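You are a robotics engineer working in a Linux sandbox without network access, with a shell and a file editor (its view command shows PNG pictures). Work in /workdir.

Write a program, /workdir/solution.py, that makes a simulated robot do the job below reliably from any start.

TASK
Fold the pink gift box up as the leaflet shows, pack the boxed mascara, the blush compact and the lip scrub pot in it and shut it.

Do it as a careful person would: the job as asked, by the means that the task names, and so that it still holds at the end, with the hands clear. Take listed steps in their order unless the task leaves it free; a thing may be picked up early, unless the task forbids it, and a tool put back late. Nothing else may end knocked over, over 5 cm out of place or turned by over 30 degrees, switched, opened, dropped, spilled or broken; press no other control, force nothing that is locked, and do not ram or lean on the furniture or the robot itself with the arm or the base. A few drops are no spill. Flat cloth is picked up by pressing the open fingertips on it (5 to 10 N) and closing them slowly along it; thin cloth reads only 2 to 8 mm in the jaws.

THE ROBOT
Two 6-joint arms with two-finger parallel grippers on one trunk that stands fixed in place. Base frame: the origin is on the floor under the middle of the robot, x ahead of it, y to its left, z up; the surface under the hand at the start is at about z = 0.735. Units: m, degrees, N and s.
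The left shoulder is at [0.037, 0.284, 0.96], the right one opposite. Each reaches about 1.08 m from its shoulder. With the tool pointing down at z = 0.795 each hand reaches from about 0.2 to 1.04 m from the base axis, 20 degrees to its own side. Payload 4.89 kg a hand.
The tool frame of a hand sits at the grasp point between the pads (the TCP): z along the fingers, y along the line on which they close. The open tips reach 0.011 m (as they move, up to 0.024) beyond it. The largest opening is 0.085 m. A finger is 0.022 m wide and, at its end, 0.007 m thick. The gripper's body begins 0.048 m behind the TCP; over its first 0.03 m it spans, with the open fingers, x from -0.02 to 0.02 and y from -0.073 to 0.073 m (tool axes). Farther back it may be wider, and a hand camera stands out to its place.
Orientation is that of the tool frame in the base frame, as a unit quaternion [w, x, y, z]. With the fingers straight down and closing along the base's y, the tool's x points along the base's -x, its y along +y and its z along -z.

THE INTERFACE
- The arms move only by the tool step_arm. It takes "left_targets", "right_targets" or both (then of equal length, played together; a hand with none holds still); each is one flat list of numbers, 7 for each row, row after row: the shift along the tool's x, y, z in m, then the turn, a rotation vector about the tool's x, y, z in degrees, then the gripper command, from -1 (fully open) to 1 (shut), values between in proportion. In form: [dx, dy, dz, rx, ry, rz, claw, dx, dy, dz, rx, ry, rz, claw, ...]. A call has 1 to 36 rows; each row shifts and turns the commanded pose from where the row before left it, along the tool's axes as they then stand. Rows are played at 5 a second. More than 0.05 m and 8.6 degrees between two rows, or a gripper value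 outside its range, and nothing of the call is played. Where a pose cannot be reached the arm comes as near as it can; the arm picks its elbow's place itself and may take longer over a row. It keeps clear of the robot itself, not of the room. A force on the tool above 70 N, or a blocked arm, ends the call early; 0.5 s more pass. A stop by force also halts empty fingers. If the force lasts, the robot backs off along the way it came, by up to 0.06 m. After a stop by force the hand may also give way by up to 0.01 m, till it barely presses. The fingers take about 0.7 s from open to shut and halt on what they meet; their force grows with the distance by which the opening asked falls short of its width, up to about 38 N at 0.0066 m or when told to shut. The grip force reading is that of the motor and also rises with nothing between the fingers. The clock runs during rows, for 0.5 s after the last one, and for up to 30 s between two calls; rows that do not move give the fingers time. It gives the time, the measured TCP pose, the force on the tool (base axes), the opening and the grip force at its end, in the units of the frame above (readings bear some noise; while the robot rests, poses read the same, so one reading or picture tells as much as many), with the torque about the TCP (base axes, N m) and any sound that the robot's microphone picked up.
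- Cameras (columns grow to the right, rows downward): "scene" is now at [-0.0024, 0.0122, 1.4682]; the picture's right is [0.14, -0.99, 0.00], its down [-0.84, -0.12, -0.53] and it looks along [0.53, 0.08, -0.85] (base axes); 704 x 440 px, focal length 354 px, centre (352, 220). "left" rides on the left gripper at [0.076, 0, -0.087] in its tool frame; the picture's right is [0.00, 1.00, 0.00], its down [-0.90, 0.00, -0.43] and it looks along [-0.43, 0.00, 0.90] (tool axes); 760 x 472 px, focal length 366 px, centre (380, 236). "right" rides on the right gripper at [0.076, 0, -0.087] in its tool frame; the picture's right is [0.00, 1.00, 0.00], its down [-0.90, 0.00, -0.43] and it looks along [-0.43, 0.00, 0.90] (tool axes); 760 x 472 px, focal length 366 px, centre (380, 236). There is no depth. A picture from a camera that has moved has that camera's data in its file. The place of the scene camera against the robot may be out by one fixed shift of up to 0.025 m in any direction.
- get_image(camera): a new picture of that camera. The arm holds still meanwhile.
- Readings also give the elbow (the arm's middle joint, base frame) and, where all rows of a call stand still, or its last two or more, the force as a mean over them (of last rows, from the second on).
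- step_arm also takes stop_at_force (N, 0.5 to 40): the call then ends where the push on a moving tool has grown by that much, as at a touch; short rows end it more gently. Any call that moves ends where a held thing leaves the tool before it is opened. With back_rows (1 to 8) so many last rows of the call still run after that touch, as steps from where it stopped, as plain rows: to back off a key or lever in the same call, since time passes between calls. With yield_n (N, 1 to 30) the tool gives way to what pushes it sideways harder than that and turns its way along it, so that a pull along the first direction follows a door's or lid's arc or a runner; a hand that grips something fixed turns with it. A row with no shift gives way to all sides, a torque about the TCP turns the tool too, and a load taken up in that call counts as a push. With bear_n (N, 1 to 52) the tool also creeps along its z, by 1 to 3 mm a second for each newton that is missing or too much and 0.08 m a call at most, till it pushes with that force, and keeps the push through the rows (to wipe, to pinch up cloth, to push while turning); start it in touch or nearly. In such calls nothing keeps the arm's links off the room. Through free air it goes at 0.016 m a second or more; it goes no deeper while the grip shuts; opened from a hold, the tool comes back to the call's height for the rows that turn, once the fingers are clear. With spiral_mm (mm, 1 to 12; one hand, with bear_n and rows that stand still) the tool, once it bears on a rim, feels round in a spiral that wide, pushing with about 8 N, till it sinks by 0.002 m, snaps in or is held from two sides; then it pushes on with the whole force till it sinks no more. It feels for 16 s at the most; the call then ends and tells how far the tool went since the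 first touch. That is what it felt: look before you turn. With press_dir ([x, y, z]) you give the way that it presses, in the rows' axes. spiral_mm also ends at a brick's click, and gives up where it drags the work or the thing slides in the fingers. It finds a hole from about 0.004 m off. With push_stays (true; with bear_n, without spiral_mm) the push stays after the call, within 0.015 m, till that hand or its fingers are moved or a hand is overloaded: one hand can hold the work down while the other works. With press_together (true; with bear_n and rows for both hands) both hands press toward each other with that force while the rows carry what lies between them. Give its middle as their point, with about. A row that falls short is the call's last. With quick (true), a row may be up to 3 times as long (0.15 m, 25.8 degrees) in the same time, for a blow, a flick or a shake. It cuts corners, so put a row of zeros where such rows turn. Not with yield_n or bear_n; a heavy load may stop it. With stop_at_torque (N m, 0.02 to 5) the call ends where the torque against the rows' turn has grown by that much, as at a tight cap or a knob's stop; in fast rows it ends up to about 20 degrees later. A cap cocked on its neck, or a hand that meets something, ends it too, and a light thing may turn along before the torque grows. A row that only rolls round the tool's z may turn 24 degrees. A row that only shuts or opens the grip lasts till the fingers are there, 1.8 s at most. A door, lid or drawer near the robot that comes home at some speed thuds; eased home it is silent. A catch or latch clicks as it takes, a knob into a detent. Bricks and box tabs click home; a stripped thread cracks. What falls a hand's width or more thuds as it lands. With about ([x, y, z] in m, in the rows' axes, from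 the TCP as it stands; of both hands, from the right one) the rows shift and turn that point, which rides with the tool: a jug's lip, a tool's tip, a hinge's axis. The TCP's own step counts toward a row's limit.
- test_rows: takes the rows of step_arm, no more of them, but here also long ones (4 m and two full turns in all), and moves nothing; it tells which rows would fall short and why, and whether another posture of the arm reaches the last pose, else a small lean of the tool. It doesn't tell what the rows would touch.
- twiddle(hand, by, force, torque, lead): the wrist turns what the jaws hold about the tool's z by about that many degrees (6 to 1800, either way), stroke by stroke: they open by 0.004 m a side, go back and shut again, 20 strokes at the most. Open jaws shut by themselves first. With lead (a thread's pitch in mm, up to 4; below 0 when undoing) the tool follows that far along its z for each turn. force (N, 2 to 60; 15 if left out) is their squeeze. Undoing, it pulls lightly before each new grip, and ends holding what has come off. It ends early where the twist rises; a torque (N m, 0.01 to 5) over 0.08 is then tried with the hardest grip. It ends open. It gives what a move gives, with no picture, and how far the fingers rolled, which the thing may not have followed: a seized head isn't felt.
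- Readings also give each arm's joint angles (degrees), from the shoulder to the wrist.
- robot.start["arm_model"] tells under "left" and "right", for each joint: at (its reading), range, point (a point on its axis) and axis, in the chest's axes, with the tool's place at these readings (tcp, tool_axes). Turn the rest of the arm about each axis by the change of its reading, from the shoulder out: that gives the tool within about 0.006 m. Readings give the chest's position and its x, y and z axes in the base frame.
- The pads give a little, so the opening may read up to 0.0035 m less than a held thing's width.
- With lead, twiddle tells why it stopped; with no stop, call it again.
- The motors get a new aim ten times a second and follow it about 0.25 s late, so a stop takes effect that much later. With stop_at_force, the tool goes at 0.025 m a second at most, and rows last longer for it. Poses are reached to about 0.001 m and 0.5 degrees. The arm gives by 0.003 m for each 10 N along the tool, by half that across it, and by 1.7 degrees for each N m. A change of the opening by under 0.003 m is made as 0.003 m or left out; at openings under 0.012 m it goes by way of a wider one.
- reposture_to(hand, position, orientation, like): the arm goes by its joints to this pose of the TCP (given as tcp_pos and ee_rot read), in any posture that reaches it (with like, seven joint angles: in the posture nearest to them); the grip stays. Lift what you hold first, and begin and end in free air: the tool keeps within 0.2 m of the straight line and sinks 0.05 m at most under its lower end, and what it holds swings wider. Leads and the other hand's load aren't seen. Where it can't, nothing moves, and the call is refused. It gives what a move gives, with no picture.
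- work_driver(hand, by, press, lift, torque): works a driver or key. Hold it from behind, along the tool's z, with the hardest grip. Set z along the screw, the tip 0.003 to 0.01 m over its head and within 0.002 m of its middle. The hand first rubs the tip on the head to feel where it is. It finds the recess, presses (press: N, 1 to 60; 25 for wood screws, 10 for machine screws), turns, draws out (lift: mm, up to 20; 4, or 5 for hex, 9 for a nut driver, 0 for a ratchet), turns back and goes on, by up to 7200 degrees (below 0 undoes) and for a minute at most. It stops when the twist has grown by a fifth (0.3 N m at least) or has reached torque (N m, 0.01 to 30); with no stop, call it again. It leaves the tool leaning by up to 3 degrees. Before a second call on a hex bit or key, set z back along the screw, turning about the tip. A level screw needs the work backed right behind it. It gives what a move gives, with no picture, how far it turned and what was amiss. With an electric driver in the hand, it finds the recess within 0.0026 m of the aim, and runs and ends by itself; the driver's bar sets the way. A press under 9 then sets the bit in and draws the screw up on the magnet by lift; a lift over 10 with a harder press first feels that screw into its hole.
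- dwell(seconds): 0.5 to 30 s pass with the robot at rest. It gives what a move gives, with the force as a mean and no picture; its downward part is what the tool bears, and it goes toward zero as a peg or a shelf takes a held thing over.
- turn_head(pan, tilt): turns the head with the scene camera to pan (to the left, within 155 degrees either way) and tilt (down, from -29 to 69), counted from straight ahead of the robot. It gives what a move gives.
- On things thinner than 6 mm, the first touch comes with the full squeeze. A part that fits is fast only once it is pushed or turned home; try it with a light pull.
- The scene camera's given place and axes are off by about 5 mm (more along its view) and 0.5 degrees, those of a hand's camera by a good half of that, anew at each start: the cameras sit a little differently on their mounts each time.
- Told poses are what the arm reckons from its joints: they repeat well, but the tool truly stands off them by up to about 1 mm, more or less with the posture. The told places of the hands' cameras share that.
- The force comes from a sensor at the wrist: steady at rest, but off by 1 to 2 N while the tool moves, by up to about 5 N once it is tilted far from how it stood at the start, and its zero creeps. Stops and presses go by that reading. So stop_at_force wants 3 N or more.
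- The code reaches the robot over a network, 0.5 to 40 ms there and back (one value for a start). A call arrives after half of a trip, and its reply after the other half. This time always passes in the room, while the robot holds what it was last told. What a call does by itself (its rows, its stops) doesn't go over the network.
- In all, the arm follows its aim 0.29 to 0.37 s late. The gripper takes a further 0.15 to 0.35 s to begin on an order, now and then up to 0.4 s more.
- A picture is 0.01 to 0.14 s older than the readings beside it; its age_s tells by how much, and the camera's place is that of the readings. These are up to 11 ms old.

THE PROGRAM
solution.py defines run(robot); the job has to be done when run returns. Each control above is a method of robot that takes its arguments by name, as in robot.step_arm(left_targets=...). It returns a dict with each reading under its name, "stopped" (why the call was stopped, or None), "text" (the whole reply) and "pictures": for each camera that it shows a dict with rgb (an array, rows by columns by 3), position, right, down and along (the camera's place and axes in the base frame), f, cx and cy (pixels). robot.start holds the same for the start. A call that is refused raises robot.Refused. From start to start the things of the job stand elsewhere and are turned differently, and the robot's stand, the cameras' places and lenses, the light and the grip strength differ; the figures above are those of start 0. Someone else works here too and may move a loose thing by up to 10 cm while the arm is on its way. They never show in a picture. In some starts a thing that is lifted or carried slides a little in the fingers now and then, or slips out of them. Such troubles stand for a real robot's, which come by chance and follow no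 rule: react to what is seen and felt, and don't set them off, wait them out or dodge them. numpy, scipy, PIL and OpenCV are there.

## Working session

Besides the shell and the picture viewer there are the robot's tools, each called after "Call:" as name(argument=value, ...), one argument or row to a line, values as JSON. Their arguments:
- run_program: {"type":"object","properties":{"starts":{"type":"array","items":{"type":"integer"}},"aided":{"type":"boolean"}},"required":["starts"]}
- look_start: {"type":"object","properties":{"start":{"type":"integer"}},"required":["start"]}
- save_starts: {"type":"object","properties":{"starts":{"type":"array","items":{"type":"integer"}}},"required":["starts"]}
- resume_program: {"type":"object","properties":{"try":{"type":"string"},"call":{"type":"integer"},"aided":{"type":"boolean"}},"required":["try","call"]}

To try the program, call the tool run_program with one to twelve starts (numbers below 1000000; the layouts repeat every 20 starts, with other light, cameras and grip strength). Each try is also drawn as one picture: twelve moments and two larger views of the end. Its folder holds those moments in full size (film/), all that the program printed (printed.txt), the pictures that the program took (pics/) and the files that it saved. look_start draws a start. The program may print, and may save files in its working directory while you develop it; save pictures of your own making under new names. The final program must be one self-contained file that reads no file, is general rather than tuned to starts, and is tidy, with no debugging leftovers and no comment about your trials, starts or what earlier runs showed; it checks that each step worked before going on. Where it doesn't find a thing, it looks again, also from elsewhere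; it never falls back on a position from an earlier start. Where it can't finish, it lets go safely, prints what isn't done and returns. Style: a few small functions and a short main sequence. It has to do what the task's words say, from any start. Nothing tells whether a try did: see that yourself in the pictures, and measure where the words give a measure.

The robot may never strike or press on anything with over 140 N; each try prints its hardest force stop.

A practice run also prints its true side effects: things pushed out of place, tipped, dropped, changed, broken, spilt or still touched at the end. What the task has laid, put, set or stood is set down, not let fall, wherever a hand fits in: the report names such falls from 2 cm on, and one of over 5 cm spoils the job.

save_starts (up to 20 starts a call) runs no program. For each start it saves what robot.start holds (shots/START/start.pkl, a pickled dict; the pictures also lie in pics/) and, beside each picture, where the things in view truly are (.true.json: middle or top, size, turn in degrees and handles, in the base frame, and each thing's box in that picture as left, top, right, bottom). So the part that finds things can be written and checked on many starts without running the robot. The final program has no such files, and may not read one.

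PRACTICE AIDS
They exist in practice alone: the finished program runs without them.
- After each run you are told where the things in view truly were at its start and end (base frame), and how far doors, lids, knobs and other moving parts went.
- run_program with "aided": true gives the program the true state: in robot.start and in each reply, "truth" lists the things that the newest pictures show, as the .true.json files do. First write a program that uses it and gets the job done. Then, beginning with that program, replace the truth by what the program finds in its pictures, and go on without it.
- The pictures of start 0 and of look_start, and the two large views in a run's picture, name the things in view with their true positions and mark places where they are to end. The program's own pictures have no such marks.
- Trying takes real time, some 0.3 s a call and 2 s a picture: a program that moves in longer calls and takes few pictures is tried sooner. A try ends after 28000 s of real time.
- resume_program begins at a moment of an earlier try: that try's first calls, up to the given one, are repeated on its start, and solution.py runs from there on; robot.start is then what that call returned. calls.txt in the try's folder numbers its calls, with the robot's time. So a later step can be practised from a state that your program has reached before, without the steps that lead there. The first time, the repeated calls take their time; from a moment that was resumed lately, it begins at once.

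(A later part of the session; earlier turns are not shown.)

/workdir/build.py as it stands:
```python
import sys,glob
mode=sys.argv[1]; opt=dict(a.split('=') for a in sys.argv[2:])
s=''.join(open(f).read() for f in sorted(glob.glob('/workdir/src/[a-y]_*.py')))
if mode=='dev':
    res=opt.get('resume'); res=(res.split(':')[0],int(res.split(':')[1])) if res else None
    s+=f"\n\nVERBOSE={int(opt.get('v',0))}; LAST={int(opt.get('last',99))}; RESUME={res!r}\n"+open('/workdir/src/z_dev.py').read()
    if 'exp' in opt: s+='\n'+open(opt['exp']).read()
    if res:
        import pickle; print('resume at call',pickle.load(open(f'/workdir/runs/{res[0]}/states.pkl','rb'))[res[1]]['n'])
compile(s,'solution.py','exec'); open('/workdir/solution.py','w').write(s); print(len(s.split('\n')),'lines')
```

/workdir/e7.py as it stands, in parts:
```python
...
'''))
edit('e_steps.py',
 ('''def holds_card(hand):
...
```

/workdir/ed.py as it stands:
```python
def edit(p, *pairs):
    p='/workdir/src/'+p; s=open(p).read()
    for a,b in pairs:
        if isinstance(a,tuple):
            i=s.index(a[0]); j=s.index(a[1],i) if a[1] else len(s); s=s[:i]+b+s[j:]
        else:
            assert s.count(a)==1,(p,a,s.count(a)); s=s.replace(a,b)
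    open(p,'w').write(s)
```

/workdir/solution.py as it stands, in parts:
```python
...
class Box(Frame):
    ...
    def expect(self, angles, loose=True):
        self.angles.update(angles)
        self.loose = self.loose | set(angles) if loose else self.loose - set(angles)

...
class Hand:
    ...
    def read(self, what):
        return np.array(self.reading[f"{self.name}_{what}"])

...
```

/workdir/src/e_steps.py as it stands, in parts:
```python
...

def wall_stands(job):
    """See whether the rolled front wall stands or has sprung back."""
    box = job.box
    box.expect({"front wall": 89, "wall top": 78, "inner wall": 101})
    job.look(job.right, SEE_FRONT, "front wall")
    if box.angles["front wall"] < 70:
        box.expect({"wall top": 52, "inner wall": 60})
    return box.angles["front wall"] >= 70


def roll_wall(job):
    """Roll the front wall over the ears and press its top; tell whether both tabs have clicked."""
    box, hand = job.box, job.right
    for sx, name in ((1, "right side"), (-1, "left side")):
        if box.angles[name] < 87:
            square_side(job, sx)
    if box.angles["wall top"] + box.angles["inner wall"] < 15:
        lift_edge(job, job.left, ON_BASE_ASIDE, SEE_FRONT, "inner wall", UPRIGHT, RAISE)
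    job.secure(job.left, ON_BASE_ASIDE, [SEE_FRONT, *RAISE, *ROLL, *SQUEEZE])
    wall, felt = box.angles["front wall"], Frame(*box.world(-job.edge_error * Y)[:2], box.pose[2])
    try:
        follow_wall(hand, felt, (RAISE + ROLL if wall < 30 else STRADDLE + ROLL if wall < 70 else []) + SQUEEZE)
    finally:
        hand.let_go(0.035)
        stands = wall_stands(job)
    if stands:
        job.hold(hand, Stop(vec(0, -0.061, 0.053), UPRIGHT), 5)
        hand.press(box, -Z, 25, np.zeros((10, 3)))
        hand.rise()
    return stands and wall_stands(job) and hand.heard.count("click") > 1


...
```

```bash
cd /workdir; python - <<'E'
from ed import edit
edit('e_steps.py',
 ('''def wall_stands(job):
    """See whether the rolled front wall stands or has sprung back."""''', '''def see_wall(job):
    """See whether the rolled front wall stands or has sprung back."""'''),
 ('''        box.expect({"wall top": 52, "inner wall": 60})
    return box.angles["front wall"] >= 70
''', '''        box.expect({"wall top": 52, "inner wall": 60})
'''),
 ('''        stands = wall_stands(job)
    if stands:
''', '''        see_wall(job)
    if box.angles["front wall"] >= 70:
'''),
 ('''    return stands and wall_stands(job) and hand.heard.count("click") > 1''', '''        see_wall(job)
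    return hand.heard.count("click") > 1'''))
E
python build.py final; python - <<'E'
import ast,builtins
src=open('/workdir/solution.py').read(); t=ast.parse(src)
names={n.id for n in ast.walk(t) if isinstance(n,ast.Name) and isinstance(n.ctx,ast.Load)}
defs={n.name for n in ast.walk(t) if isinstance(n,(ast.FunctionDef,ast.ClassDef))}|{n.id for n in ast.walk(t) if isinstance(n,ast.Name) and isinstance(n.ctx,ast.Store)}|{a.arg for n in ast.walk(t) if isinstance(n,ast.arguments) for a in n.args+n.kwonlyargs+[x for x in (n.vararg,n.kwarg) if x]}|{(a.asname or a.name) for n in ast.walk(t) if isinstance(n,(ast.Import,ast.ImportFrom)) for a in n.names}|{n.name for n in ast.walk(t) if isinstance(n,ast.ExceptHandler)}
attrs={n.attr for n in ast.walk(t) if isinstance(n,ast.Attribute)}
print('undefined',names-defs-set(dir(builtins))); print('unused',{d for d in defs-names-attrs if d and not d.startswith('__')})
exec(compile(src,'s','exec'),{})
E
```

```text
1292 lines
undefined set()
unused {'_', 'run'}
```

Call:
run_program(
  starts=[120,121,123,125,127,128,129,130,139,122,136,137],
)

```text
start 120: the program ran to its end; ended at 1046 s after 587 calls; force stops 0; side effects: none; picture: runs/068_start120/film.png
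truly, at the start (base frame, m): pink gift box middle [0.449, 0.247, 0.736], turned -12.0 degrees; boxed mascara middle [0.544, -0.105, 0.749], turned -40.0 degrees; pink gift box inside top [0.449, 0.249, 0.738], turned -12.0 degrees; blush compact middle [0.482, -0.15, 0.748], turned -57.0 degrees; lip scrub pot middle [0.447, -0.22, 0.749], turned -36.0 degrees; spares tray middle [0.489, -0.16, 0.743], turned -45.0 degrees; pink gift box right back ear middle [0.574, 0.313, 0.736], turned to 0.0 degrees (shut 90.0, open 0.0); pink gift box right lid wing middle [0.582, 0.402, 0.736], turned to 0.0 degrees (shut 90.0, open 0.0); gift box leaflet middle [0.804, 0.192, 0.868], turned -75.0 degrees; pink gift box right side middle [0.555, 0.224, 0.736], turned to -0.0 degrees (shut 90.0, open 0.0); pink gift box back wall middle [0.468, 0.336, 0.736], turned to -0.0 degrees (shut 90.0, open 0.0); pink gift box lid middle [0.486, 0.42, 0.736], turned to -0.0 degrees (shut 90.0, open 0.0); pink gift box lid flap middle [0.503, 0.5, 0.736], turned to 0.0 degrees (shut 90.0, open 0.0); pink gift box right front ear middle [0.535, 0.134, 0.736], turned to -0.0 degrees (shut 90.0, open 0.0); pink gift box left lid wing middle [0.391, 0.444, 0.736], turned to 0.0 degrees (shut 90.0, open 0.0); pink gift box left back ear middle [0.362, 0.358, 0.736], turned to 0.0 degrees (shut 90.0, open 0.0)
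truly, at the end (base frame, m): pink gift box middle [0.462, 0.223, 0.736], turned 0.0 degrees; pink gift box inside top [0.462, 0.225, 0.738], turned 0.0 degrees; pink gift box lid middle [0.462, 0.23, 0.784], turned to 93.6 degrees (shut 90.0, open 0.0); pink gift box back wall middle [0.462, 0.291, 0.761], turned to 87.5 degrees (shut 90.0, open 0.0); pink gift box wall top middle [0.462, 0.16, 0.785], turned to 93.8 degrees (shut 90.0, open 0.0); pink gift box right back ear middle [0.518, 0.287, 0.76], turned to 89.5 degrees (shut 90.0, open 0.0); pink gift box right lid wing middle [0.539, 0.228, 0.766], turned to 98.2 degrees (shut 90.0, open 0.0); pink gift box right side middle [0.545, 0.223, 0.761], turned to 91.5 degrees (shut 90.0, open 0.0); pink gift box left back ear middle [0.406, 0.287, 0.761], turned to 89.4 degrees (shut 90.0, open 0.0); pink gift box left lid wing middle [0.385, 0.228, 0.766], turned to 98.6 degrees (shut 90.0, open 0.0); pink gift box lid flap middle [0.462, 0.168, 0.763], turned to 86.1 degrees (shut 90.0, open 0.0); pink gift box inner wall middle [0.462, 0.163, 0.761], turned to 85.3 degrees (shut 90.0, open 0.0); pink gift box front wall middle [0.462, 0.156, 0.761], turned to 89.4 degrees (shut 90.0, open 0.0); pink gift box left side middle [0.378, 0.223, 0.761], turned to 90.1 degrees (shut 90.0, open 0.0); pink gift box right front ear middle [0.516, 0.16, 0.76], turned to 89.6 degrees (shut 90.0, open 0.0); pink gift box left front ear middle [0.407, 0.16, 0.761], turned to 89.6 degrees (shut 90.0, open 0.0)
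truly, parts that move: pink gift box right back ear turns from 90 (shut) to 0 (open) degrees: 0 at the start, -76.3 to 153.1 on the way, 89.5 at the end; pink gift box right lid wing turns from 90 (shut) to 0 (open) degrees: 0 at the start, 0 to 165.2 on the way, 98.2 at the end; pink gift box right side turns from 90 (shut) to 0 (open) degrees: -0 at the start, -0 to 160.2 on the way, 91.5 at the end; pink gift box back wall turns from 90 (shut) to 0 (open) degrees: -0 at the start, -0 to 90.5 on the way, 87.5 at the end; pink gift box lid turns from 90 (shut) to 0 (open) degrees: -0 at the start, -0.9 to 93.6 on the way, 93.6 at the end; pink gift box lid flap turns from 90 (shut) to 0 (open) degrees: 0 at the start, -2.5 to 132.4 on the way, 86.1 at the end; pink gift box right front ear turns from 90 (shut) to 0 (open) degrees: -0 at the start, -76.4 to 154.7 on the way, 89.6 at the end; pink gift box left lid wing turns from 90 (shut) to 0 (open) degrees: 0 at the start, 0 to 165.8 on the way, 98.6 at the end

start 121: the program ran to its end; ended at 1032 s after 580 calls; force stops 0; side effects: none; picture: runs/068_start121/film.png
truly, at the start (base frame, m): pink gift box middle [0.518, 0.07, 0.736], turned 4.0 degrees; boxed mascara middle [0.63, -0.332, 0.749], turned -130.0 degrees; pink gift box inside top [0.518, 0.072, 0.738], turned 4.0 degrees; blush compact middle [0.585, -0.27, 0.748], turned -147.0 degrees; lip scrub pot middle [0.514, -0.235, 0.749], turned -126.0 degrees; gift box leaflet middle [0.777, 0.146, 0.868], turned -86.0 degrees; pink gift box right back ear middle [0.619, 0.168, 0.736], turned to 0.0 degrees (shut 90.0, open 0.0); pink gift box back wall middle [0.511, 0.161, 0.736], turned to -0.0 degrees (shut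 90.0, open 0.0); pink gift box right side middle [0.626, 0.078, 0.736], turned to -0.0 degrees (shut 90.0, open 0.0); pink gift box right lid wing middle [0.602, 0.257, 0.736], turned to 0.0 degrees (shut 90.0, open 0.0); pink gift box lid middle [0.505, 0.247, 0.736], turned to -0.0 degrees (shut 90.0, open 0.0); pink gift box left back ear middle [0.403, 0.152, 0.736], turned to 0.0 degrees (shut 90.0, open 0.0); pink gift box right front ear middle [0.633, -0.014, 0.736], turned to -0.0 degrees (shut 90.0, open 0.0); pink gift box front wall middle [0.525, -0.021, 0.736], turned to -0.0 degrees (shut 90.0, open 0.0); pink gift box left side middle [0.409, 0.062, 0.736], turned to -0.0 degrees (shut 90.0, open 0.0); pink gift box left lid wing middle [0.407, 0.242, 0.736], turned to 0.0 degrees (shut 90.0, open 0.0)
truly, at the end (base frame, m): pink gift box middle [0.495, 0.081, 0.736], turned 0.0 degrees; pink gift box inside top [0.495, 0.083, 0.738], turned 0.0 degrees; pink gift box lid middle [0.495, 0.088, 0.785], turned to 92.6 degrees (shut 90.0, open 0.0); pink gift box back wall middle [0.495, 0.149, 0.761], turned to 87.5 degrees (shut 90.0, open 0.0); pink gift box wall top middle [0.495, 0.018, 0.785], turned to 91.3 degrees (shut 90.0, open 0.0); pink gift box right lid wing middle [0.572, 0.085, 0.767], turned to 99.8 degrees (shut 90.0, open 0.0); pink gift box right back ear middle [0.551, 0.145, 0.76], turned to 89.5 degrees (shut 90.0, open 0.0); pink gift box right side middle [0.579, 0.081, 0.761], turned to 91.5 degrees (shut 90.0, open 0.0); pink gift box left back ear middle [0.439, 0.144, 0.761], turned to 89.6 degrees (shut 90.0, open 0.0); pink gift box lid flap middle [0.495, 0.026, 0.765], turned to 87.0 degrees (shut 90.0, open 0.0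); pink gift box left lid wing middle [0.418, 0.085, 0.767], turned to 97.0 degrees (shut 90.0, open 0.0); pink gift box inner wall middle [0.495, 0.021, 0.761], turned to 87.9 degrees (shut 90.0, open 0.0); pink gift box front wall middle [0.495, 0.014, 0.761], turned to 89.4 degrees (shut 90.0, open 0.0); pink gift box left side middle [0.411, 0.081, 0.761], turned to 90.0 degrees (shut 90.0, open 0.0); pink gift box right front ear middle [0.549, 0.018, 0.76], turned to 89.6 degrees (shut 90.0, open 0.0); pink gift box left front ear middle [0.441, 0.018, 0.761], turned to 89.6 degrees (shut 90.0, open 0.0)
truly, parts that move: pink gift box right back ear turns from 90 (shut) to 0 (open) degrees: 0 at the start, -77.9 to 152.3 on the way, 89.5 at the end; pink gift box back wall turns from 90 (shut) to 0 (open) degrees: -0 at the start, -0 to 90.5 on the way, 87.5 at the end; pink gift box right side turns from 90 (shut) to 0 (open) degrees: -0 at the start, -0 to 160.6 on the way, 91.5 at the end; pink gift box right lid wing turns from 90 (shut) to 0 (open) degrees: 0 at the start, 0 to 168.1 on the way, 99.8 at the end; pink gift box lid turns from 90 (shut) to 0 (open) degrees: -0 at the start, -0.9 to 92.6 on the way, 92.6 at the end; pink gift box left back ear turns from 90 (shut) to 0 (open) degrees: 0 at the start, -76.6 to 156.4 on the way, 89.6 at the end; pink gift box right front ear turns from 90 (shut) to 0 (open) degrees: -0 at the start, -77.9 to 150.1 on the way, 89.6 at the end; pink gift box front wall turns from 90 (shut) to 0 (open) degrees: -0 at the start, -0 to 90.6 on the way, 89.4 at the end

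start 123: the program ran to its end; ended at 1066 s after 619 calls; force stops 0; side effects: none; picture: runs/068_start123/film.png
truly, at the start (base frame, m): pink gift box middle [0.416, -0.017, 0.736], turned 12.0 degrees; boxed mascara middle [0.295, -0.309, 0.749], turned 89.0 degrees; pink gift box inside top [0.416, -0.015, 0.738], turned 12.0 degrees; blush compact middle [0.37, -0.329, 0.748], turned 72.0 degrees; lip scrub pot middle [0.446, -0.312, 0.749], turned 93.0 degrees; gift box leaflet middle [0.676, 0.106, 0.868], turned -76.0 degrees; pink gift box right side middle [0.523, 0.007, 0.736], turned to -0.0 degrees (shut 90.0, open 0.0); pink gift box right front ear middle [0.542, -0.084, 0.736], turned to -0.0 degrees (shut 90.0, open 0.0); pink gift box right back ear middle [0.503, 0.095, 0.736], turned to 0.0 degrees (shut 90.0, open 0.0); pink gift box front wall middle [0.436, -0.106, 0.736], turned to -0.0 degrees (shut 90.0, open 0.0); pink gift box wall top middle [0.442, -0.133, 0.736], turned to -0.0 degrees (shut 90.0, open 0.0); pink gift box back wall middle [0.397, 0.072, 0.736], turned to -0.0 degrees (shut 90.0, open 0.0); pink gift box inner wall middle [0.448, -0.16, 0.736], turned to 0.0 degrees (shut 90.0, open 0.0); pink gift box right lid wing middle [0.473, 0.18, 0.736], turned to 0.0 degrees (shut 90.0, open 0.0); spares tray middle [0.373, -0.318, 0.743], turned 84.0 degrees; pink gift box lid middle [0.378, 0.156, 0.736], turned to -0.0 degrees (shut 90.0, open 0.0)
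truly, at the end (base frame, m): pink gift box middle [0.394, -0.037, 0.736], turned 1.0 degrees; pink gift box inside top [0.394, -0.035, 0.738], turned 1.0 degrees; lip scrub pot middle [0.431, -0.048, 0.749], turned 79.0 degrees; pink gift box lid middle [0.394, -0.03, 0.785], turned to 92.7 degrees (shut 90.0, open 0.0); pink gift box wall top middle [0.395, -0.1, 0.785], turned to 93.2 degrees (shut 90.0, open 0.0); pink gift box back wall middle [0.394, 0.031, 0.761], turned to 87.5 degrees (shut 90.0, open 0.0); pink gift box right back ear middle [0.45, 0.027, 0.761], turned to 89.4 degrees (shut 90.0, open 0.0); pink gift box right lid wing middle [0.471, -0.032, 0.767], turned to 97.4 degrees (shut 90.0, open 0.0); pink gift box right side middle [0.478, -0.036, 0.761], turned to 89.9 degrees (shut 90.0, open 0.0); pink gift box left back ear middle [0.337, 0.026, 0.761], turned to 89.6 degrees (shut 90.0, open 0.0); pink gift box left lid wing middle [0.317, -0.034, 0.767], turned to 97.4 degrees (shut 90.0, open 0.0); pink gift box lid flap middle [0.395, -0.092, 0.765], turned to 86.9 degrees (shut 90.0, open 0.0); pink gift box inner wall middle [0.395, -0.097, 0.761], turned to 85.9 degrees (shut 90.0, open 0.0); pink gift box front wall middle [0.395, -0.104, 0.761], turned to 89.4 degrees (shut 90.0, open 0.0); pink gift box left side middle [0.31, -0.038, 0.761], turned to 89.9 degrees (shut 90.0, open 0.0); pink gift box right front ear middle [0.45, -0.1, 0.761], turned to 89.6 degrees (shut 90.0, open 0.0)
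truly, parts that move: pink gift box right side turns from 90 (shut) to 0 (open) degrees: -0 at the start, -0 to 160.7 on the way, 89.9 at the end; pink gift box right front ear turns from 90 (shut) to 0 (open) degrees: -0 at the start, -78.1 to 150.8 on the way, 89.6 at the end; pink gift box right back ear turns from 90 (shut) to 0 (open) degrees: 0 at the start, -78 to 151.8 on the way, 89.4 at the end; pink gift box front wall turns from 90 (shut) to 0 (open) degrees: -0 at the start, -0 to 90.5 on the way, 89.4 at the end; pink gift box wall top turns from 90 (shut) to 0 (open) degrees: -0 at the start, -0 to 97.6 on the way, 93.2 at the end; pink gift box back wall turns from 90 (shut) to 0 (open) degrees: -0 at the start, -0 to 90.5 on the way, 87.5 at the end; pink gift box inner wall turns from 90 (shut) to 0 (open) degrees: 0 at the start, 0 to 103.3 on the way, 85.9 at the end; pink gift box right lid wing turns from 90 (shut) to 0 (open) degrees: 0 at the start, 0 to 163.9 on the way, 97.4 at the end
packing the blush compact: the blush compact is not between the fingers

start 125: the program ran to its end; ended at 1102 s after 629 calls; force stops 0; side effects: none; picture: runs/068_start125/film.png
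truly, at the start (base frame, m): pink gift box middle [0.477, 0.245, 0.736], turned 11.0 degrees; boxed mascara middle [0.583, -0.146, 0.749], turned -67.0 degrees; pink gift box inside top [0.476, 0.246, 0.738], turned 11.0 degrees; blush compact middle [0.507, -0.158, 0.748], turned -84.0 degrees; lip scrub pot middle [0.444, -0.205, 0.749], turned -63.0 degrees; gift box leaflet middle [0.791, 0.2, 0.868], turned -98.0 degrees; pink gift box right back ear middle [0.566, 0.355, 0.736], turned to 0.0 degrees (shut 90.0, open 0.0); pink gift box right side middle [0.583, 0.266, 0.736], turned to -0.0 degrees (shut 90.0, open 0.0); spares tray middle [0.509, -0.17, 0.743], turned -72.0 degrees; pink gift box right lid wing middle [0.538, 0.44, 0.736], turned to 0.0 degrees (shut 90.0, open 0.0); pink gift box right front ear middle [0.601, 0.175, 0.736], turned to -0.0 degrees (shut 90.0, open 0.0); pink gift box back wall middle [0.459, 0.334, 0.736], turned to -0.0 degrees (shut 90.0, open 0.0); pink gift box lid middle [0.442, 0.419, 0.736], turned to -0.0 degrees (shut 90.0, open 0.0); pink gift box front wall middle [0.494, 0.155, 0.736], turned to -0.0 degrees (shut 90.0, open 0.0); pink gift box wall top middle [0.5, 0.128, 0.736], turned to -0.0 degrees (shut 90.0, open 0.0); pink gift box lid flap middle [0.427, 0.498, 0.736], turned to 0.0 degrees (shut 90.0, open 0.0)
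truly, at the end (base frame, m): pink gift box middle [0.481, 0.204, 0.736], turned 1.0 degrees; pink gift box inside top [0.481, 0.206, 0.738], turned 1.0 degrees; pink gift box lid middle [0.481, 0.211, 0.785], turned to 92.6 degrees (shut 90.0, open 0.0); pink gift box wall top middle [0.482, 0.141, 0.785], turned to 92.9 degrees (shut 90.0, open 0.0); pink gift box back wall middle [0.48, 0.272, 0.761], turned to 87.5 degrees (shut 90.0, open 0.0); pink gift box right lid wing middle [0.558, 0.21, 0.767], turned to 98.1 degrees (shut 90.0, open 0.0); pink gift box right back ear middle [0.537, 0.268, 0.761], turned to 89.5 degrees (shut 90.0, open 0.0); pink gift box right side middle [0.565, 0.206, 0.761], turned to 89.9 degrees (shut 90.0, open 0.0); pink gift box left back ear middle [0.424, 0.267, 0.761], turned to 89.4 degrees (shut 90.0, open 0.0); pink gift box lid flap middle [0.482, 0.149, 0.765], turned to 87.0 degrees (shut 90.0, open 0.0); pink gift box left lid wing middle [0.404, 0.207, 0.767], turned to 97.5 degrees (shut 90.0, open 0.0); pink gift box inner wall middle [0.482, 0.144, 0.761], turned to 86.3 degrees (shut 90.0, open 0.0); pink gift box front wall middle [0.483, 0.137, 0.761], turned to 89.4 degrees (shut 90.0, open 0.0); pink gift box right front ear middle [0.537, 0.142, 0.761], turned to 89.6 degrees (shut 90.0, open 0.0); pink gift box left side middle [0.398, 0.203, 0.761], turned to 90.3 degrees (shut 90.0, open 0.0); pink gift box left front ear middle [0.428, 0.14, 0.761], turned to 89.6 degrees (shut 90.0, open 0.0)
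truly, parts that move: pink gift box right back ear turns from 90 (shut) to 0 (open) degrees: 0 at the start, -77.2 to 156.5 on the way, 89.5 at the end; pink gift box right side turns from 90 (shut) to 0 (open) degrees: -0 at the start, -0 to 160.4 on the way, 89.9 at the end; pink gift box right lid wing turns from 90 (shut) to 0 (open) degrees: 0 at the start, 0 to 165 on the way, 98.1 at the end; pink gift box right front ear turns from 90 (shut) to 0 (open) degrees: -0 at the start, -77.3 to 153.6 on the way, 89.6 at the end; pink gift box back wall turns from 90 (shut) to 0 (open) degrees: -0 at the start, -0 to 90.5 on the way, 87.5 at the end; pink gift box lid turns from 90 (shut) to 0 (open) degrees: -0 at the start, -0.8 to 92.8 on the way, 92.6 at the end; pink gift box front wall turns from 90 (shut) to 0 (open) degrees: -0 at the start, -0 to 90.6 on the way, 89.4 at the end; pink gift box wall top turns from 90 (shut) to 0 (open) degrees: -0 at the start, -0 to 97.4 on the way, 92.9 at the end

start 127: the program ran to its end; ended at 1134 s after 687 calls; force stops 0; side effects: none; picture: runs/068_start127/film.png
truly, at the start (base frame, m): pink gift box middle [0.433, 0.191, 0.736], turned 12.0 degrees; boxed mascara middle [0.433, -0.228, 0.749], turned -130.0 degrees; pink gift box inside top [0.433, 0.193, 0.738], turned 12.0 degrees; blush compact middle [0.388, -0.166, 0.748], turned -147.0 degrees; lip scrub pot middle [0.318, -0.131, 0.749], turned -126.0 degrees; gift box leaflet middle [0.668, 0.203, 0.868], turned -84.0 degrees; pink gift box right side middle [0.54, 0.213, 0.736], turned to -0.0 degrees (shut 90.0, open 0.0); pink gift box right front ear middle [0.558, 0.122, 0.736], turned to -0.0 degrees (shut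 90.0, open 0.0); pink gift box right back ear middle [0.521, 0.302, 0.736], turned to 0.0 degrees (shut 90.0, open 0.0); pink gift box right lid wing middle [0.493, 0.387, 0.736], turned to 0.0 degrees (shut 90.0, open 0.0); pink gift box front wall middle [0.452, 0.102, 0.736], turned to -0.0 degrees (shut 90.0, open 0.0); pink gift box wall top middle [0.457, 0.074, 0.736], turned to -0.0 degrees (shut 90.0, open 0.0); pink gift box back wall middle [0.415, 0.28, 0.736], turned to -0.0 degrees (shut 90.0, open 0.0); pink gift box inner wall middle [0.463, 0.047, 0.736], turned to 0.0 degrees (shut 90.0, open 0.0); spares tray middle [0.378, -0.173, 0.743], turned -135.0 degrees; pink gift box lid middle [0.398, 0.365, 0.736], turned to -0.0 degrees (shut 90.0, open 0.0)
truly, at the end (base frame, m): pink gift box middle [0.384, 0.144, 0.736], turned 2.0 degrees; pink gift box inside top [0.384, 0.145, 0.738], turned 2.0 degrees; pink gift box lid middle [0.384, 0.151, 0.785], turned to 92.8 degrees (shut 90.0, open 0.0); pink gift box wall top middle [0.386, 0.08, 0.786], turned to 88.6 degrees (shut 90.0, open 0.0); pink gift box back wall middle [0.382, 0.211, 0.761], turned to 87.5 degrees (shut 90.0, open 0.0); pink gift box right lid wing middle [0.461, 0.15, 0.767], turned to 97.4 degrees (shut 90.0, open 0.0); pink gift box right back ear middle [0.438, 0.209, 0.76], turned to 89.9 degrees (shut 90.0, open 0.0); pink gift box right side middle [0.467, 0.146, 0.761], turned to 91.5 degrees (shut 90.0, open 0.0); pink gift box left back ear middle [0.326, 0.205, 0.761], turned to 89.6 degrees (shut 90.0, open 0.0); pink gift box left lid wing middle [0.307, 0.145, 0.767], turned to 98.1 degrees (shut 90.0, open 0.0); pink gift box lid flap middle [0.386, 0.088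, 0.765], turned to 86.8 degrees (shut 90.0, open 0.0); pink gift box inner wall middle [0.386, 0.084, 0.762], turned to 90.6 degrees (shut 90.0, open 0.0); pink gift box front wall middle [0.386, 0.077, 0.761], turned to 89.4 degrees (shut 90.0, open 0.0); pink gift box left side middle [0.3, 0.141, 0.761], turned to 89.8 degrees (shut 90.0, open 0.0); pink gift box right front ear middle [0.44, 0.082, 0.76], turned to 89.6 degrees (shut 90.0, open 0.0); pink gift box left front ear middle [0.331, 0.078, 0.761], turned to 89.6 degrees (shut 90.0, open 0.0)
truly, parts that move: pink gift box right side turns from 90 (shut) to 0 (open) degrees: -0 at the start, -0 to 160.5 on the way, 91.5 at the end; pink gift box right front ear turns from 90 (shut) to 0 (open) degrees: -0 at the start, -77.3 to 150.1 on the way, 89.6 at the end; pink gift box right back ear turns from 90 (shut) to 0 (open) degrees: 0 at the start, -77.3 to 154.3 on the way, 89.9 at the end; pink gift box right lid wing turns from 90 (shut) to 0 (open) degrees: 0 at the start, 0 to 164 on the way, 97.4 at the end; pink gift box front wall turns from 90 (shut) to 0 (open) degrees: -0 at the start, -0 to 90.5 on the way, 89.4 at the end; pink gift box wall top turns from 90 (shut) to 0 (open) degrees: -0 at the start, -0 to 88.7 on the way, 88.6 at the end; pink gift box back wall turns from 90 (shut) to 0 (open) degrees: -0 at the start, -0 to 90.5 on the way, 87.5 at the end; pink gift box inner wall turns from 90 (shut) to 0 (open) degrees: 0 at the start, 0 to 109.4 on the way, 90.6 at the end

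start 128: the program ran to its end; ended at 1028 s after 581 calls; force stops 0; side effects: none; picture: runs/068_start128/film.png
truly, at the start (base frame, m): pink gift box middle [0.478, 0.229, 0.736], turned -29.0 degrees; boxed mascara middle [0.546, -0.075, 0.749], turned 17.0 degrees; pink gift box inside top [0.478, 0.23, 0.738], turned -29.0 degrees; blush compact middle [0.549, -0.152, 0.748], turned 0.0 degrees; lip scrub pot middle [0.59, -0.219, 0.749], turned 21.0 degrees; gift box leaflet middle [0.8, 0.155, 0.868], turned -90.0 degrees; pink gift box right lid wing middle [0.65, 0.34, 0.736], turned to 0.0 degrees (shut 90.0, open 0.0); pink gift box right back ear middle [0.616, 0.256, 0.736], turned to 0.0 degrees (shut 90.0, open 0.0); spares tray middle [0.561, -0.151, 0.743], turned 12.0 degrees; pink gift box lid middle [0.563, 0.384, 0.736], turned to -0.0 degrees (shut 90.0, open 0.0); pink gift box right side middle [0.573, 0.177, 0.736], turned to -0.0 degrees (shut 90.0, open 0.0); pink gift box lid flap middle [0.602, 0.456, 0.736], turned to 0.0 degrees (shut 90.0, open 0.0); pink gift box back wall middle [0.521, 0.309, 0.736], turned to -0.0 degrees (shut 90.0, open 0.0); pink gift box left lid wing middle [0.478, 0.434, 0.736], turned to 0.0 degrees (shut 90.0, open 0.0); pink gift box right front ear middle [0.528, 0.096, 0.736], turned to -0.0 degrees (shut 90.0, open 0.0); pink gift box left back ear middle [0.426, 0.36, 0.736], turned to 0.0 degrees (shut 90.0, open 0.0)
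truly, at the end (base frame, m): pink gift box middle [0.481, 0.225, 0.736], turned -3.0 degrees; boxed mascara middle [0.484, 0.262, 0.748], turned -3.0 degrees; pink gift box inside top [0.481, 0.227, 0.738], turned -3.0 degrees; blush compact middle [0.584, -0.059, 0.748], turned 1.0 degrees; lip scrub pot middle [0.59, -0.219, 0.749], turned 21.0 degrees; spares tray middle [0.562, -0.151, 0.743], turned 12.0 degrees; pink gift box lid flap middle [0.491, 0.409, 0.869], turned to 78.0 degrees (shut 90.0, open 0.0); pink gift box right front ear middle [0.533, 0.159, 0.761], turned to 89.6 degrees (shut 90.0, open 0.0); pink gift box left lid wing middle [0.412, 0.367, 0.826], turned to 98.6 degrees (shut 90.0, open 0.0); pink gift box wall top middle [0.478, 0.161, 0.785], turned to 93.9 degrees (shut 90.0, open 0.0); pink gift box lid middle [0.489, 0.373, 0.811], turned to 0.1 degrees (shut 90.0, open 0.0); pink gift box front wall middle [0.478, 0.158, 0.761], turned to 89.4 degrees (shut 90.0, open 0.0); pink gift box inner wall middle [0.478, 0.165, 0.761], turned to 85.2 degrees (shut 90.0, open 0.0); pink gift box right lid wing middle [0.565, 0.359, 0.826], turned to 98.1 degrees (shut 90.0, open 0.0); pink gift box left front ear middle [0.423, 0.164, 0.761], turned to 89.6 degrees (shut 90.0, open 0.0); pink gift box right side middle [0.565, 0.221, 0.761], turned to 90.5 degrees (shut 90.0, open 0.0)
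truly, parts that move: pink gift box right lid wing turns from 90 (shut) to 0 (open) degrees: 0 at the start, 0 to 165 on the way, 98.1 at the end; pink gift box right back ear turns from 90 (shut) to 0 (open) degrees: 0 at the start, -77 to 153.6 on the way, 89.8 at the end; pink gift box lid turns from 90 (shut) to 0 (open) degrees: -0 at the start, -0.8 to 8.1 on the way, 0.1 at the end; pink gift box right side turns from 90 (shut) to 0 (open) degrees: -0 at the start, -0 to 160.4 on the way, 90.5 at the end; pink gift box lid flap turns from 90 (shut) to 0 (open) degrees: 0 at the start, -1.5 to 132.2 on the way, 78 at the end; pink gift box back wall turns from 90 (shut) to 0 (open) degrees: -0 at the start, -0 to 90.5 on the way, 42.1 at the end; pink gift box left lid wing turns from 90 (shut) to 0 (open) degrees: 0 at the start, 0 to 165.8 on the way, 98.6 at the end; pink gift box right front ear turns from 90 (shut) to 0 (open) degrees: -0 at the start, -77 to 153.7 on the way, 89.6 at the end
packing the boxed mascara: stopped in row 5 (right hand): the held thing left the tool; the commanded pose is now the measured one
packing the blush compact: the blush compact is not between the fingers
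packing the blush compact: the fingers met something over the blush compact
packing the blush compact: the fingers met something over the blush compact
packing the blush compact: the fingers met something over the blush compact
packing the blush compact: the fingers met something over the blush compact
Stopped: packing the blush compact did not work. Not done: packing, shutting the lid.

start 129: the program ran to its end; ended at 1195 s after 695 calls; force stops 0; side effects: none; picture: runs/068_start129/film.png
truly, at the start (base frame, m): pink gift box middle [0.463, 0.259, 0.736], turned 151.0 degrees; boxed mascara middle [0.401, -0.282, 0.749], turned 169.0 degrees; pink gift box inside top [0.462, 0.258, 0.738], turned 151.0 degrees; blush compact middle [0.433, -0.212, 0.748], turned 152.0 degrees; lip scrub pot middle [0.428, -0.134, 0.749], turned 173.0 degrees; pink gift box left front ear middle [0.603, 0.286, 0.736], turned to -0.0 degrees (shut 90.0, open 0.0); gift box leaflet middle [0.726, 0.099, 0.868], turned -91.0 degrees; pink gift box left side middle [0.557, 0.206, 0.736], turned to -0.0 degrees (shut 90.0, open 0.0); pink gift box front wall middle [0.507, 0.339, 0.736], turned to -0.0 degrees (shut 90.0, open 0.0); pink gift box wall top middle [0.521, 0.363, 0.736], turned to -0.0 degrees (shut 90.0, open 0.0); pink gift box inner wall middle [0.535, 0.387, 0.736], turned to -0.0 degrees (shut 90.0, open 0.0); pink gift box left back ear middle [0.512, 0.127, 0.736], turned to 0.0 degrees (shut 90.0, open 0.0); spares tray middle [0.422, -0.207, 0.743], turned 164.0 degrees; pink gift box back wall middle [0.418, 0.18, 0.736], turned to -0.0 degrees (shut 90.0, open 0.0); pink gift box right front ear middle [0.414, 0.393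, 0.736], turned to -0.0 degrees (shut 90.0, open 0.0); pink gift box right side middle [0.368, 0.313, 0.736], turned to -0.0 degrees (shut 90.0, open 0.0)
truly, at the end (base frame, m): pink gift box middle [0.483, 0.242, 0.736], turned -1.0 degrees; pink gift box inside top [0.483, 0.244, 0.738], turned -1.0 degrees; pink gift box lid flap middle [0.487, 0.481, 0.773], turned to 79.5 degrees (shut 90.0, open 0.0); pink gift box lid middle [0.486, 0.419, 0.747], turned to -0.1 degrees (shut 90.0, open 0.0); pink gift box left back ear middle [0.427, 0.305, 0.761], turned to 92.6 degrees (shut 90.0, open 0.0); pink gift box right back ear middle [0.54, 0.305, 0.761], turned to 88.3 degrees (shut 90.0, open 0.0); pink gift box left lid wing middle [0.39, 0.423, 0.754], turned to 23.2 degrees (shut 90.0, open 0.0); pink gift box right lid wing middle [0.584, 0.42, 0.747], turned to 0.1 degrees (shut 90.0, open 0.0); pink gift box back wall middle [0.484, 0.333, 0.739], turned to 5.5 degrees (shut 90.0, open 0.0); pink gift box wall top middle [0.482, 0.178, 0.785], turned to 93.7 degrees (shut 90.0, open 0.0); pink gift box left side middle [0.399, 0.243, 0.761], turned to 90.0 degrees (shut 90.0, open 0.0); pink gift box right side middle [0.567, 0.24, 0.761], turned to 90.0 degrees (shut 90.0, open 0.0); pink gift box inner wall middle [0.482, 0.182, 0.761], turned to 85.5 degrees (shut 90.0, open 0.0); pink gift box front wall middle [0.482, 0.175, 0.761], turned to 89.4 degrees (shut 90.0, open 0.0); pink gift box left front ear middle [0.427, 0.179, 0.761], turned to 89.6 degrees (shut 90.0, open 0.0); gift box leaflet middle [0.726, 0.099, 0.868], turned -91.0 degrees
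truly, parts that move: pink gift box left front ear turns from 90 (shut) to 0 (open) degrees: -0 at the start, -76.9 to 155.1 on the way, 89.6 at the end; pink gift box left side turns from 90 (shut) to 0 (open) degrees: -0 at the start, -0 to 160.3 on the way, 90 at the end; pink gift box front wall turns from 90 (shut) to 0 (open) degrees: -0 at the start, -0 to 90.6 on the way, 89.4 at the end; pink gift box wall top turns from 90 (shut) to 0 (open) degrees: -0 at the start, -0 to 97.2 on the way, 93.7 at the end; pink gift box inner wall turns from 90 (shut) to 0 (open) degrees: -0 at the start, -0 to 108.6 on the way, 85.5 at the end; pink gift box left back ear turns from 90 (shut) to 0 (open) degrees: 0 at the start, -76.8 to 156.8 on the way, 92.6 at the end; pink gift box back wall turns from 90 (shut) to 0 (open) degrees: -0 at the start, -0 to 8.2 on the way, 5.5 at the end; pink gift box right front ear turns from 90 (shut) to 0 (open) degrees: -0 at the start, -77.8 to 150.6 on the way, 89.6 at the end
Stopped: folding the left wing did not work. Not done: the wings and flap, standing the lid up, packing, shutting the lid.

start 130: the program ran to its end; ended at 1079 s after 592 calls; force stops 0; side effects: none; picture: runs/068_start130/film.png
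truly, at the start (base frame, m): pink gift box middle [0.476, 0.203, 0.736], turned 20.0 degrees; boxed mascara middle [0.41, -0.176, 0.749], turned 130.0 degrees; pink gift box inside top [0.476, 0.205, 0.738], turned 20.0 degrees; blush compact middle [0.479, -0.142, 0.748], turned 113.0 degrees; lip scrub pot middle [0.525, -0.078, 0.749], turned 134.0 degrees; gift box leaflet middle [0.75, 0.297, 0.868], turned -76.0 degrees; pink gift box right side middle [0.578, 0.24, 0.736], turned to -0.0 degrees (shut 90.0, open 0.0); spares tray middle [0.474, -0.131, 0.743], turned 125.0 degrees; pink gift box right back ear middle [0.547, 0.325, 0.736], turned to 0.0 degrees (shut 90.0, open 0.0); pink gift box right front ear middle [0.61, 0.153, 0.736], turned to -0.0 degrees (shut 90.0, open 0.0); pink gift box back wall middle [0.445, 0.289, 0.736], turned to -0.0 degrees (shut 90.0, open 0.0); pink gift box right lid wing middle [0.507, 0.406, 0.736], turned to 0.0 degrees (shut 90.0, open 0.0); pink gift box front wall middle [0.508, 0.117, 0.736], turned to -0.0 degrees (shut 90.0, open 0.0); pink gift box wall top middle [0.517, 0.091, 0.736], turned to -0.0 degrees (shut 90.0, open 0.0); pink gift box lid middle [0.416, 0.37, 0.736], turned to -0.0 degrees (shut 90.0, open 0.0); pink gift box inner wall middle [0.526, 0.065, 0.736], turned to -0.0 degrees (shut 90.0, open 0.0)
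truly, at the end (base frame, m): pink gift box middle [0.454, 0.223, 0.736], turned 2.0 degrees; pink gift box inside top [0.454, 0.224, 0.738], turned 2.0 degrees; pink gift box lid middle [0.454, 0.23, 0.785], turned to 93.0 degrees (shut 90.0, open 0.0); pink gift box back wall middle [0.451, 0.29, 0.761], turned to 87.5 degrees (shut 90.0, open 0.0); pink gift box wall top middle [0.457, 0.159, 0.785], turned to 93.9 degrees (shut 90.0, open 0.0); pink gift box right lid wing middle [0.531, 0.23, 0.767], turned to 98.6 degrees (shut 90.0, open 0.0); pink gift box right back ear middle [0.507, 0.288, 0.76], turned to 89.5 degrees (shut 90.0, open 0.0); pink gift box right side middle [0.537, 0.226, 0.761], turned to 91.5 degrees (shut 90.0, open 0.0); pink gift box left back ear middle [0.395, 0.284, 0.761], turned to 89.4 degrees (shut 90.0, open 0.0); pink gift box left lid wing middle [0.377, 0.224, 0.767], turned to 96.8 degrees (shut 90.0, open 0.0); pink gift box lid flap middle [0.456, 0.168, 0.764], turned to 86.7 degrees (shut 90.0, open 0.0); pink gift box inner wall middle [0.457, 0.163, 0.761], turned to 85.3 degrees (shut 90.0, open 0.0); pink gift box front wall middle [0.457, 0.156, 0.761], turned to 89.4 degrees (shut 90.0, open 0.0); pink gift box left side middle [0.37, 0.219, 0.761], turned to 90.0 degrees (shut 90.0, open 0.0); pink gift box right front ear middle [0.511, 0.162, 0.76], turned to 89.6 degrees (shut 90.0, open 0.0); pink gift box left front ear middle [0.402, 0.157, 0.761], turned to 89.6 degrees (shut 90.0, open 0.0)
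truly, parts that move: pink gift box right side turns from 90 (shut) to 0 (open) degrees: -0 at the start, -0 to 160.2 on the way, 91.5 at the end; pink gift box right back ear turns from 90 (shut) to 0 (open) degrees: 0 at the start, -76.5 to 153 on the way, 89.5 at the end; pink gift box right front ear turns from 90 (shut) to 0 (open) degrees: -0 at the start, -76.6 to 153.5 on the way, 89.6 at the end; pink gift box back wall turns from 90 (shut) to 0 (open) degrees: -0 at the start, -0 to 90.5 on the way, 87.5 at the end; pink gift box right lid wing turns from 90 (shut) to 0 (open) degrees: 0 at the start, 0 to 165.9 on the way, 98.6 at the end; pink gift box front wall turns from 90 (shut) to 0 (open) degrees: -0 at the start, -0 to 90.6 on the way, 89.4 at the end; pink gift box wall top turns from 90 (shut) to 0 (open) degrees: -0 at the start, -0 to 97.5 on the way, 93.9 at the end; pink gift box lid turns from 90 (shut) to 0 (open) degrees: -0 at the start, -0.9 to 93 on the way, 93 at the end

start 139: the program ran to its end; ended at 964 s after 542 calls; force stops 0; side effects: none; picture: runs/068_start139/film.png
truly, at the start (base frame, m): pink gift box middle [0.432, 0.113, 0.736], turned 10.0 degrees; boxed mascara middle [0.445, -0.16, 0.749], turned 102.0 degrees; pink gift box inside top [0.431, 0.114, 0.738], turned 10.0 degrees; blush compact middle [0.522, -0.163, 0.748], turned 85.0 degrees; lip scrub pot middle [0.593, -0.129, 0.749], turned 106.0 degrees; gift box leaflet middle [0.724, 0.186, 0.868], turned -92.0 degrees; spares tray middle [0.523, -0.151, 0.743], turned 97.0 degrees; pink gift box right back ear middle [0.522, 0.221, 0.736], turned to 0.0 degrees (shut 90.0, open 0.0); pink gift box right lid wing middle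 [0.496, 0.308, 0.736], turned to 0.0 degrees (shut 90.0, open 0.0); pink gift box right side middle [0.539, 0.132, 0.736], turned to -0.0 degrees (shut 90.0, open 0.0); pink gift box inner wall middle [0.458, -0.032, 0.736], turned to 0.0 degrees (shut 90.0, open 0.0); pink gift box right front ear middle [0.555, 0.041, 0.736], turned to -0.0 degrees (shut 90.0, open 0.0); pink gift box back wall middle [0.415, 0.202, 0.736], turned to -0.0 degrees (shut 90.0, open 0.0); pink gift box wall top middle [0.453, -0.005, 0.736], turned to -0.0 degrees (shut 90.0, open 0.0); pink gift box lid middle [0.4, 0.287, 0.736], turned to -0.0 degrees (shut 90.0, open 0.0); pink gift box front wall middle [0.448, 0.023, 0.736], turned to -0.0 degrees (shut 90.0, open 0.0)
truly, at the end (base frame, m): pink gift box middle [0.425, 0.166, 0.736], turned 1.0 degrees; boxed mascara middle [0.471, -0.176, 0.749], turned 103.0 degrees; pink gift box inside top [0.425, 0.167, 0.738], turned 1.0 degrees; blush compact middle [0.523, -0.163, 0.748], turned 85.0 degrees; lip scrub pot middle [0.593, -0.129, 0.749], turned 106.0 degrees; spares tray middle [0.523, -0.151, 0.743], turned 97.0 degrees; pink gift box lid flap middle [0.422, 0.346, 0.873], turned to 77.7 degrees (shut 90.0, open 0.0); pink gift box lid middle [0.423, 0.312, 0.813], turned to 0.4 degrees (shut 90.0, open 0.0); pink gift box right lid wing middle [0.5, 0.303, 0.828], turned to 97.2 degrees (shut 90.0, open 0.0); pink gift box left lid wing middle [0.346, 0.301, 0.828], turned to 99.4 degrees (shut 90.0, open 0.0); pink gift box wall top middle [0.426, 0.102, 0.785], turned to 92.3 degrees (shut 90.0, open 0.0); pink gift box front wall middle [0.426, 0.099, 0.761], turned to 89.4 degrees (shut 90.0, open 0.0); pink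 gift box right front ear middle [0.48, 0.103, 0.76], turned to 89.6 degrees (shut 90.0, open 0.0); pink gift box inner wall middle [0.426, 0.106, 0.761], turned to 86.9 degrees (shut 90.0, open 0.0); pink gift box left front ear middle [0.371, 0.102, 0.761], turned to 89.6 degrees (shut 90.0, open 0.0); pink gift box back wall middle [0.424, 0.25, 0.753], turned to 43.5 degrees (shut 90.0, open 0.0)
truly, parts that move: pink gift box right back ear turns from 90 (shut) to 0 (open) degrees: 0 at the start, -77.2 to 153.1 on the way, 90.2 at the end; pink gift box right lid wing turns from 90 (shut) to 0 (open) degrees: 0 at the start, 0 to 163.5 on the way, 97.2 at the end; pink gift box right side turns from 90 (shut) to 0 (open) degrees: -0 at the start, -0 to 160.4 on the way, 91.5 at the end; pink gift box inner wall turns from 90 (shut) to 0 (open) degrees: 0 at the start, 0 to 110.4 on the way, 86.9 at the end; pink gift box right front ear turns from 90 (shut) to 0 (open) degrees: -0 at the start, -77.2 to 150.9 on the way, 89.6 at the end; pink gift box back wall turns from 90 (shut) to 0 (open) degrees: -0 at the start, -0 to 90.5 on the way, 43.5 at the end; pink gift box wall top turns from 90 (shut) to 0 (open) degrees: -0 at the start, -0 to 97.6 on the way, 92.3 at the end; pink gift box lid turns from 90 (shut) to 0 (open) degrees: -0 at the start, -1.4 to 8.1 on the way, 0.4 at the end
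packing the boxed mascara: the fingers met something over the boxed mascara
packing the boxed mascara: the fingers met something over the boxed mascara
packing the boxed mascara: the fingers met something over the boxed mascara
packing the boxed mascara: the fingers met something over the boxed mascara
packing the boxed mascara: the fingers met something over the boxed mascara
Stopped: packing the boxed mascara did not work. Not done: packing, shutting the lid.

start 122: the program ran to its end; ended at 1199 s after 706 calls; force stops 0; side effects: none; picture: runs/068_start122/film.png
truly, at the start (base frame, m): pink gift box middle [0.513, 0.132, 0.736], turned -1.0 degrees; boxed mascara middle [0.381, -0.121, 0.749], turned 78.0 degrees; pink gift box inside top [0.513, 0.133, 0.738], turned -1.0 degrees; blush compact middle [0.451, -0.154, 0.748], turned 61.0 degrees; lip scrub pot middle [0.529, -0.151, 0.749], turned 82.0 degrees; pink gift box right back ear middle [0.623, 0.22, 0.736], turned to 0.0 degrees (shut 90.0, open 0.0); pink gift box back wall middle [0.515, 0.223, 0.736], turned to -0.0 degrees (shut 90.0, open 0.0); pink gift box right lid wing middle [0.614, 0.31, 0.736], turned to 0.0 degrees (shut 90.0, open 0.0); pink gift box lid middle [0.517, 0.309, 0.736], turned to -0.0 degrees (shut 90.0, open 0.0); pink gift box right side middle [0.622, 0.13, 0.736], turned to -0.0 degrees (shut 90.0, open 0.0); gift box leaflet middle [0.825, 0.152, 0.868], turned -75.0 degrees; pink gift box lid flap middle [0.518, 0.39, 0.736], turned to 0.0 degrees (shut 90.0, open 0.0); pink gift box left back ear middle [0.406, 0.225, 0.736], turned to 0.0 degrees (shut 90.0, open 0.0); pink gift box left lid wing middle [0.419, 0.314, 0.736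], turned to 0.0 degrees (shut 90.0, open 0.0); pink gift box right front ear middle [0.62, 0.037, 0.736], turned to -0.0 degrees (shut 90.0, open 0.0); pink gift box left side middle [0.404, 0.134, 0.736], turned to -0.0 degrees (shut 90.0, open 0.0)
truly, at the end (base frame, m): pink gift box middle [0.505, 0.184, 0.736], turned -1.0 degrees; pink gift box inside top [0.506, 0.185, 0.738], turned -1.0 degrees; pink gift box lid middle [0.506, 0.191, 0.785], turned to 92.9 degrees (shut 90.0, open 0.0); pink gift box back wall middle [0.507, 0.251, 0.761], turned to 87.5 degrees (shut 90.0, open 0.0); pink gift box wall top middle [0.504, 0.12, 0.786], turned to 90.5 degrees (shut 90.0, open 0.0); pink gift box right lid wing middle [0.582, 0.186, 0.767], turned to 100.4 degrees (shut 90.0, open 0.0); pink gift box right back ear middle [0.563, 0.246, 0.76], turned to 89.5 degrees (shut 90.0, open 0.0); pink gift box right side middle [0.589, 0.182, 0.761], turned to 91.5 degrees (shut 90.0, open 0.0); pink gift box left back ear middle [0.45, 0.248, 0.761], turned to 89.6 degrees (shut 90.0, open 0.0); pink gift box left lid wing middle [0.428, 0.19, 0.767], turned to 97.3 degrees (shut 90.0, open 0.0); pink gift box lid flap middle [0.504, 0.129, 0.765], turned to 86.8 degrees (shut 90.0, open 0.0); pink gift box inner wall middle [0.504, 0.124, 0.761], turned to 88.7 degrees (shut 90.0, open 0.0); pink gift box front wall middle [0.504, 0.117, 0.761], turned to 89.4 degrees (shut 90.0, open 0.0); pink gift box left side middle [0.421, 0.186, 0.761], turned to 90.0 degrees (shut 90.0, open 0.0); pink gift box right front ear middle [0.558, 0.119, 0.76], turned to 89.6 degrees (shut 90.0, open 0.0); pink gift box left front ear middle [0.449, 0.122, 0.761], turned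 to 89.6 degrees (shut 90.0, open 0.0)
truly, parts that move: pink gift box right back ear turns from 90 (shut) to 0 (open) degrees: 0 at the start, -77.5 to 153.1 on the way, 89.5 at the end; pink gift box back wall turns from 90 (shut) to 0 (open) degrees: -0 at the start, -0 to 90.5 on the way, 87.5 at the end; pink gift box right lid wing turns from 90 (shut) to 0 (open) degrees: 0 at the start, 0 to 168.9 on the way, 100.4 at the end; pink gift box lid turns from 90 (shut) to 0 (open) degrees: -0 at the start, -0.9 to 92.9 on the way, 92.9 at the end; pink gift box right side turns from 90 (shut) to 0 (open) degrees: -0 at the start, -0 to 160.5 on the way, 91.5 at the end; pink gift box lid flap turns from 90 (shut) to 0 (open) degrees: 0 at the start, -2.5 to 134.1 on the way, 86.8 at the end; pink gift box left back ear turns from 90 (shut) to 0 (open) degrees: 0 at the start, -75.6 to 156.1 on the way, 89.6 at the end; pink gift box left lid wing turns from 90 (shut) to 0 (open) degrees: 0 at the start, 0 to 163.8 on the way, 97.3 at the end
folding the right wing: lifting the right wing did not work

start 136: the program ran to its end; ended at 1216 s after 715 calls; force stops 0; side effects: none; picture: runs/068_start136/film.png
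truly, at the start (base frame, m): pink gift box middle [0.422, 0.222, 0.736], turned -18.0 degrees; boxed mascara middle [0.433, -0.187, 0.749], turned 154.0 degrees; pink gift box inside top [0.423, 0.224, 0.738], turned -18.0 degrees; blush compact middle [0.482, -0.128, 0.748], turned 137.0 degrees; lip scrub pot middle [0.498, -0.051, 0.749], turned 158.0 degrees; gift box leaflet middle [0.695, 0.286, 0.868], turned -104.0 degrees; spares tray middle [0.473, -0.12, 0.743], turned 149.0 degrees; pink gift box right back ear middle [0.554, 0.275, 0.736], turned to 0.0 degrees (shut 90.0, open 0.0); pink gift box back wall middle [0.451, 0.309, 0.736], turned to -0.0 degrees (shut 90.0, open 0.0); pink gift box right side middle [0.526, 0.189, 0.736], turned to -0.0 degrees (shut 90.0, open 0.0); pink gift box right lid wing middle [0.571, 0.364, 0.736], turned to 0.0 degrees (shut 90.0, open 0.0); pink gift box lid middle [0.477, 0.391, 0.736], turned to -0.0 degrees (shut 90.0, open 0.0); pink gift box right front ear middle [0.497, 0.101, 0.736], turned to -0.0 degrees (shut 90.0, open 0.0); pink gift box front wall middle [0.394, 0.135, 0.736], turned to -0.0 degrees (shut 90.0, open 0.0); pink gift box left back ear middle [0.347, 0.342, 0.736], turned to 0.0 degrees (shut 90.0, open 0.0); pink gift box lid flap middle [0.502, 0.468, 0.736], turned to 0.0 degrees (shut 90.0, open 0.0)
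truly, at the end (base frame, m): pink gift box middle [0.444, 0.225, 0.736], turned 1.0 degrees; pink gift box inside top [0.444, 0.226, 0.738], turned 1.0 degrees; pink gift box lid middle [0.444, 0.232, 0.784], turned to 93.4 degrees (shut 90.0, open 0.0); pink gift box back wall middle [0.444, 0.292, 0.761], turned to 87.5 degrees (shut 90.0, open 0.0); pink gift box wall top middle [0.445, 0.161, 0.785], turned to 92.2 degrees (shut 90.0, open 0.0); pink gift box right back ear middle [0.499, 0.289, 0.76], turned to 89.5 degrees (shut 90.0, open 0.0); pink gift box right lid wing middle [0.52, 0.23, 0.766], turned to 100.9 degrees (shut 90.0, open 0.0); pink gift box right side middle [0.528, 0.225, 0.761], turned to 91.4 degrees (shut 90.0, open 0.0); pink gift box left back ear middle [0.388, 0.287, 0.76], turned to 89.8 degrees (shut 90.0, open 0.0); pink gift box left lid wing middle [0.367, 0.228, 0.766], turned to 97.2 degrees (shut 90.0, open 0.0); pink gift box lid flap middle [0.445, 0.169, 0.763], turned to 86.3 degrees (shut 90.0, open 0.0); pink gift box inner wall middle [0.445, 0.165, 0.761], turned to 87.0 degrees (shut 90.0, open 0.0); pink gift box front wall middle [0.445, 0.158, 0.761], turned to 89.4 degrees (shut 90.0, open 0.0); pink gift box left side middle [0.361, 0.224, 0.761], turned to 91.4 degrees (shut 90.0, open 0.0); pink gift box right front ear middle [0.499, 0.162, 0.76], turned to 89.6 degrees (shut 90.0, open 0.0); pink gift box left front ear middle [0.391, 0.161, 0.76], turned to 89.6 degrees (shut 90.0, open 0.0)
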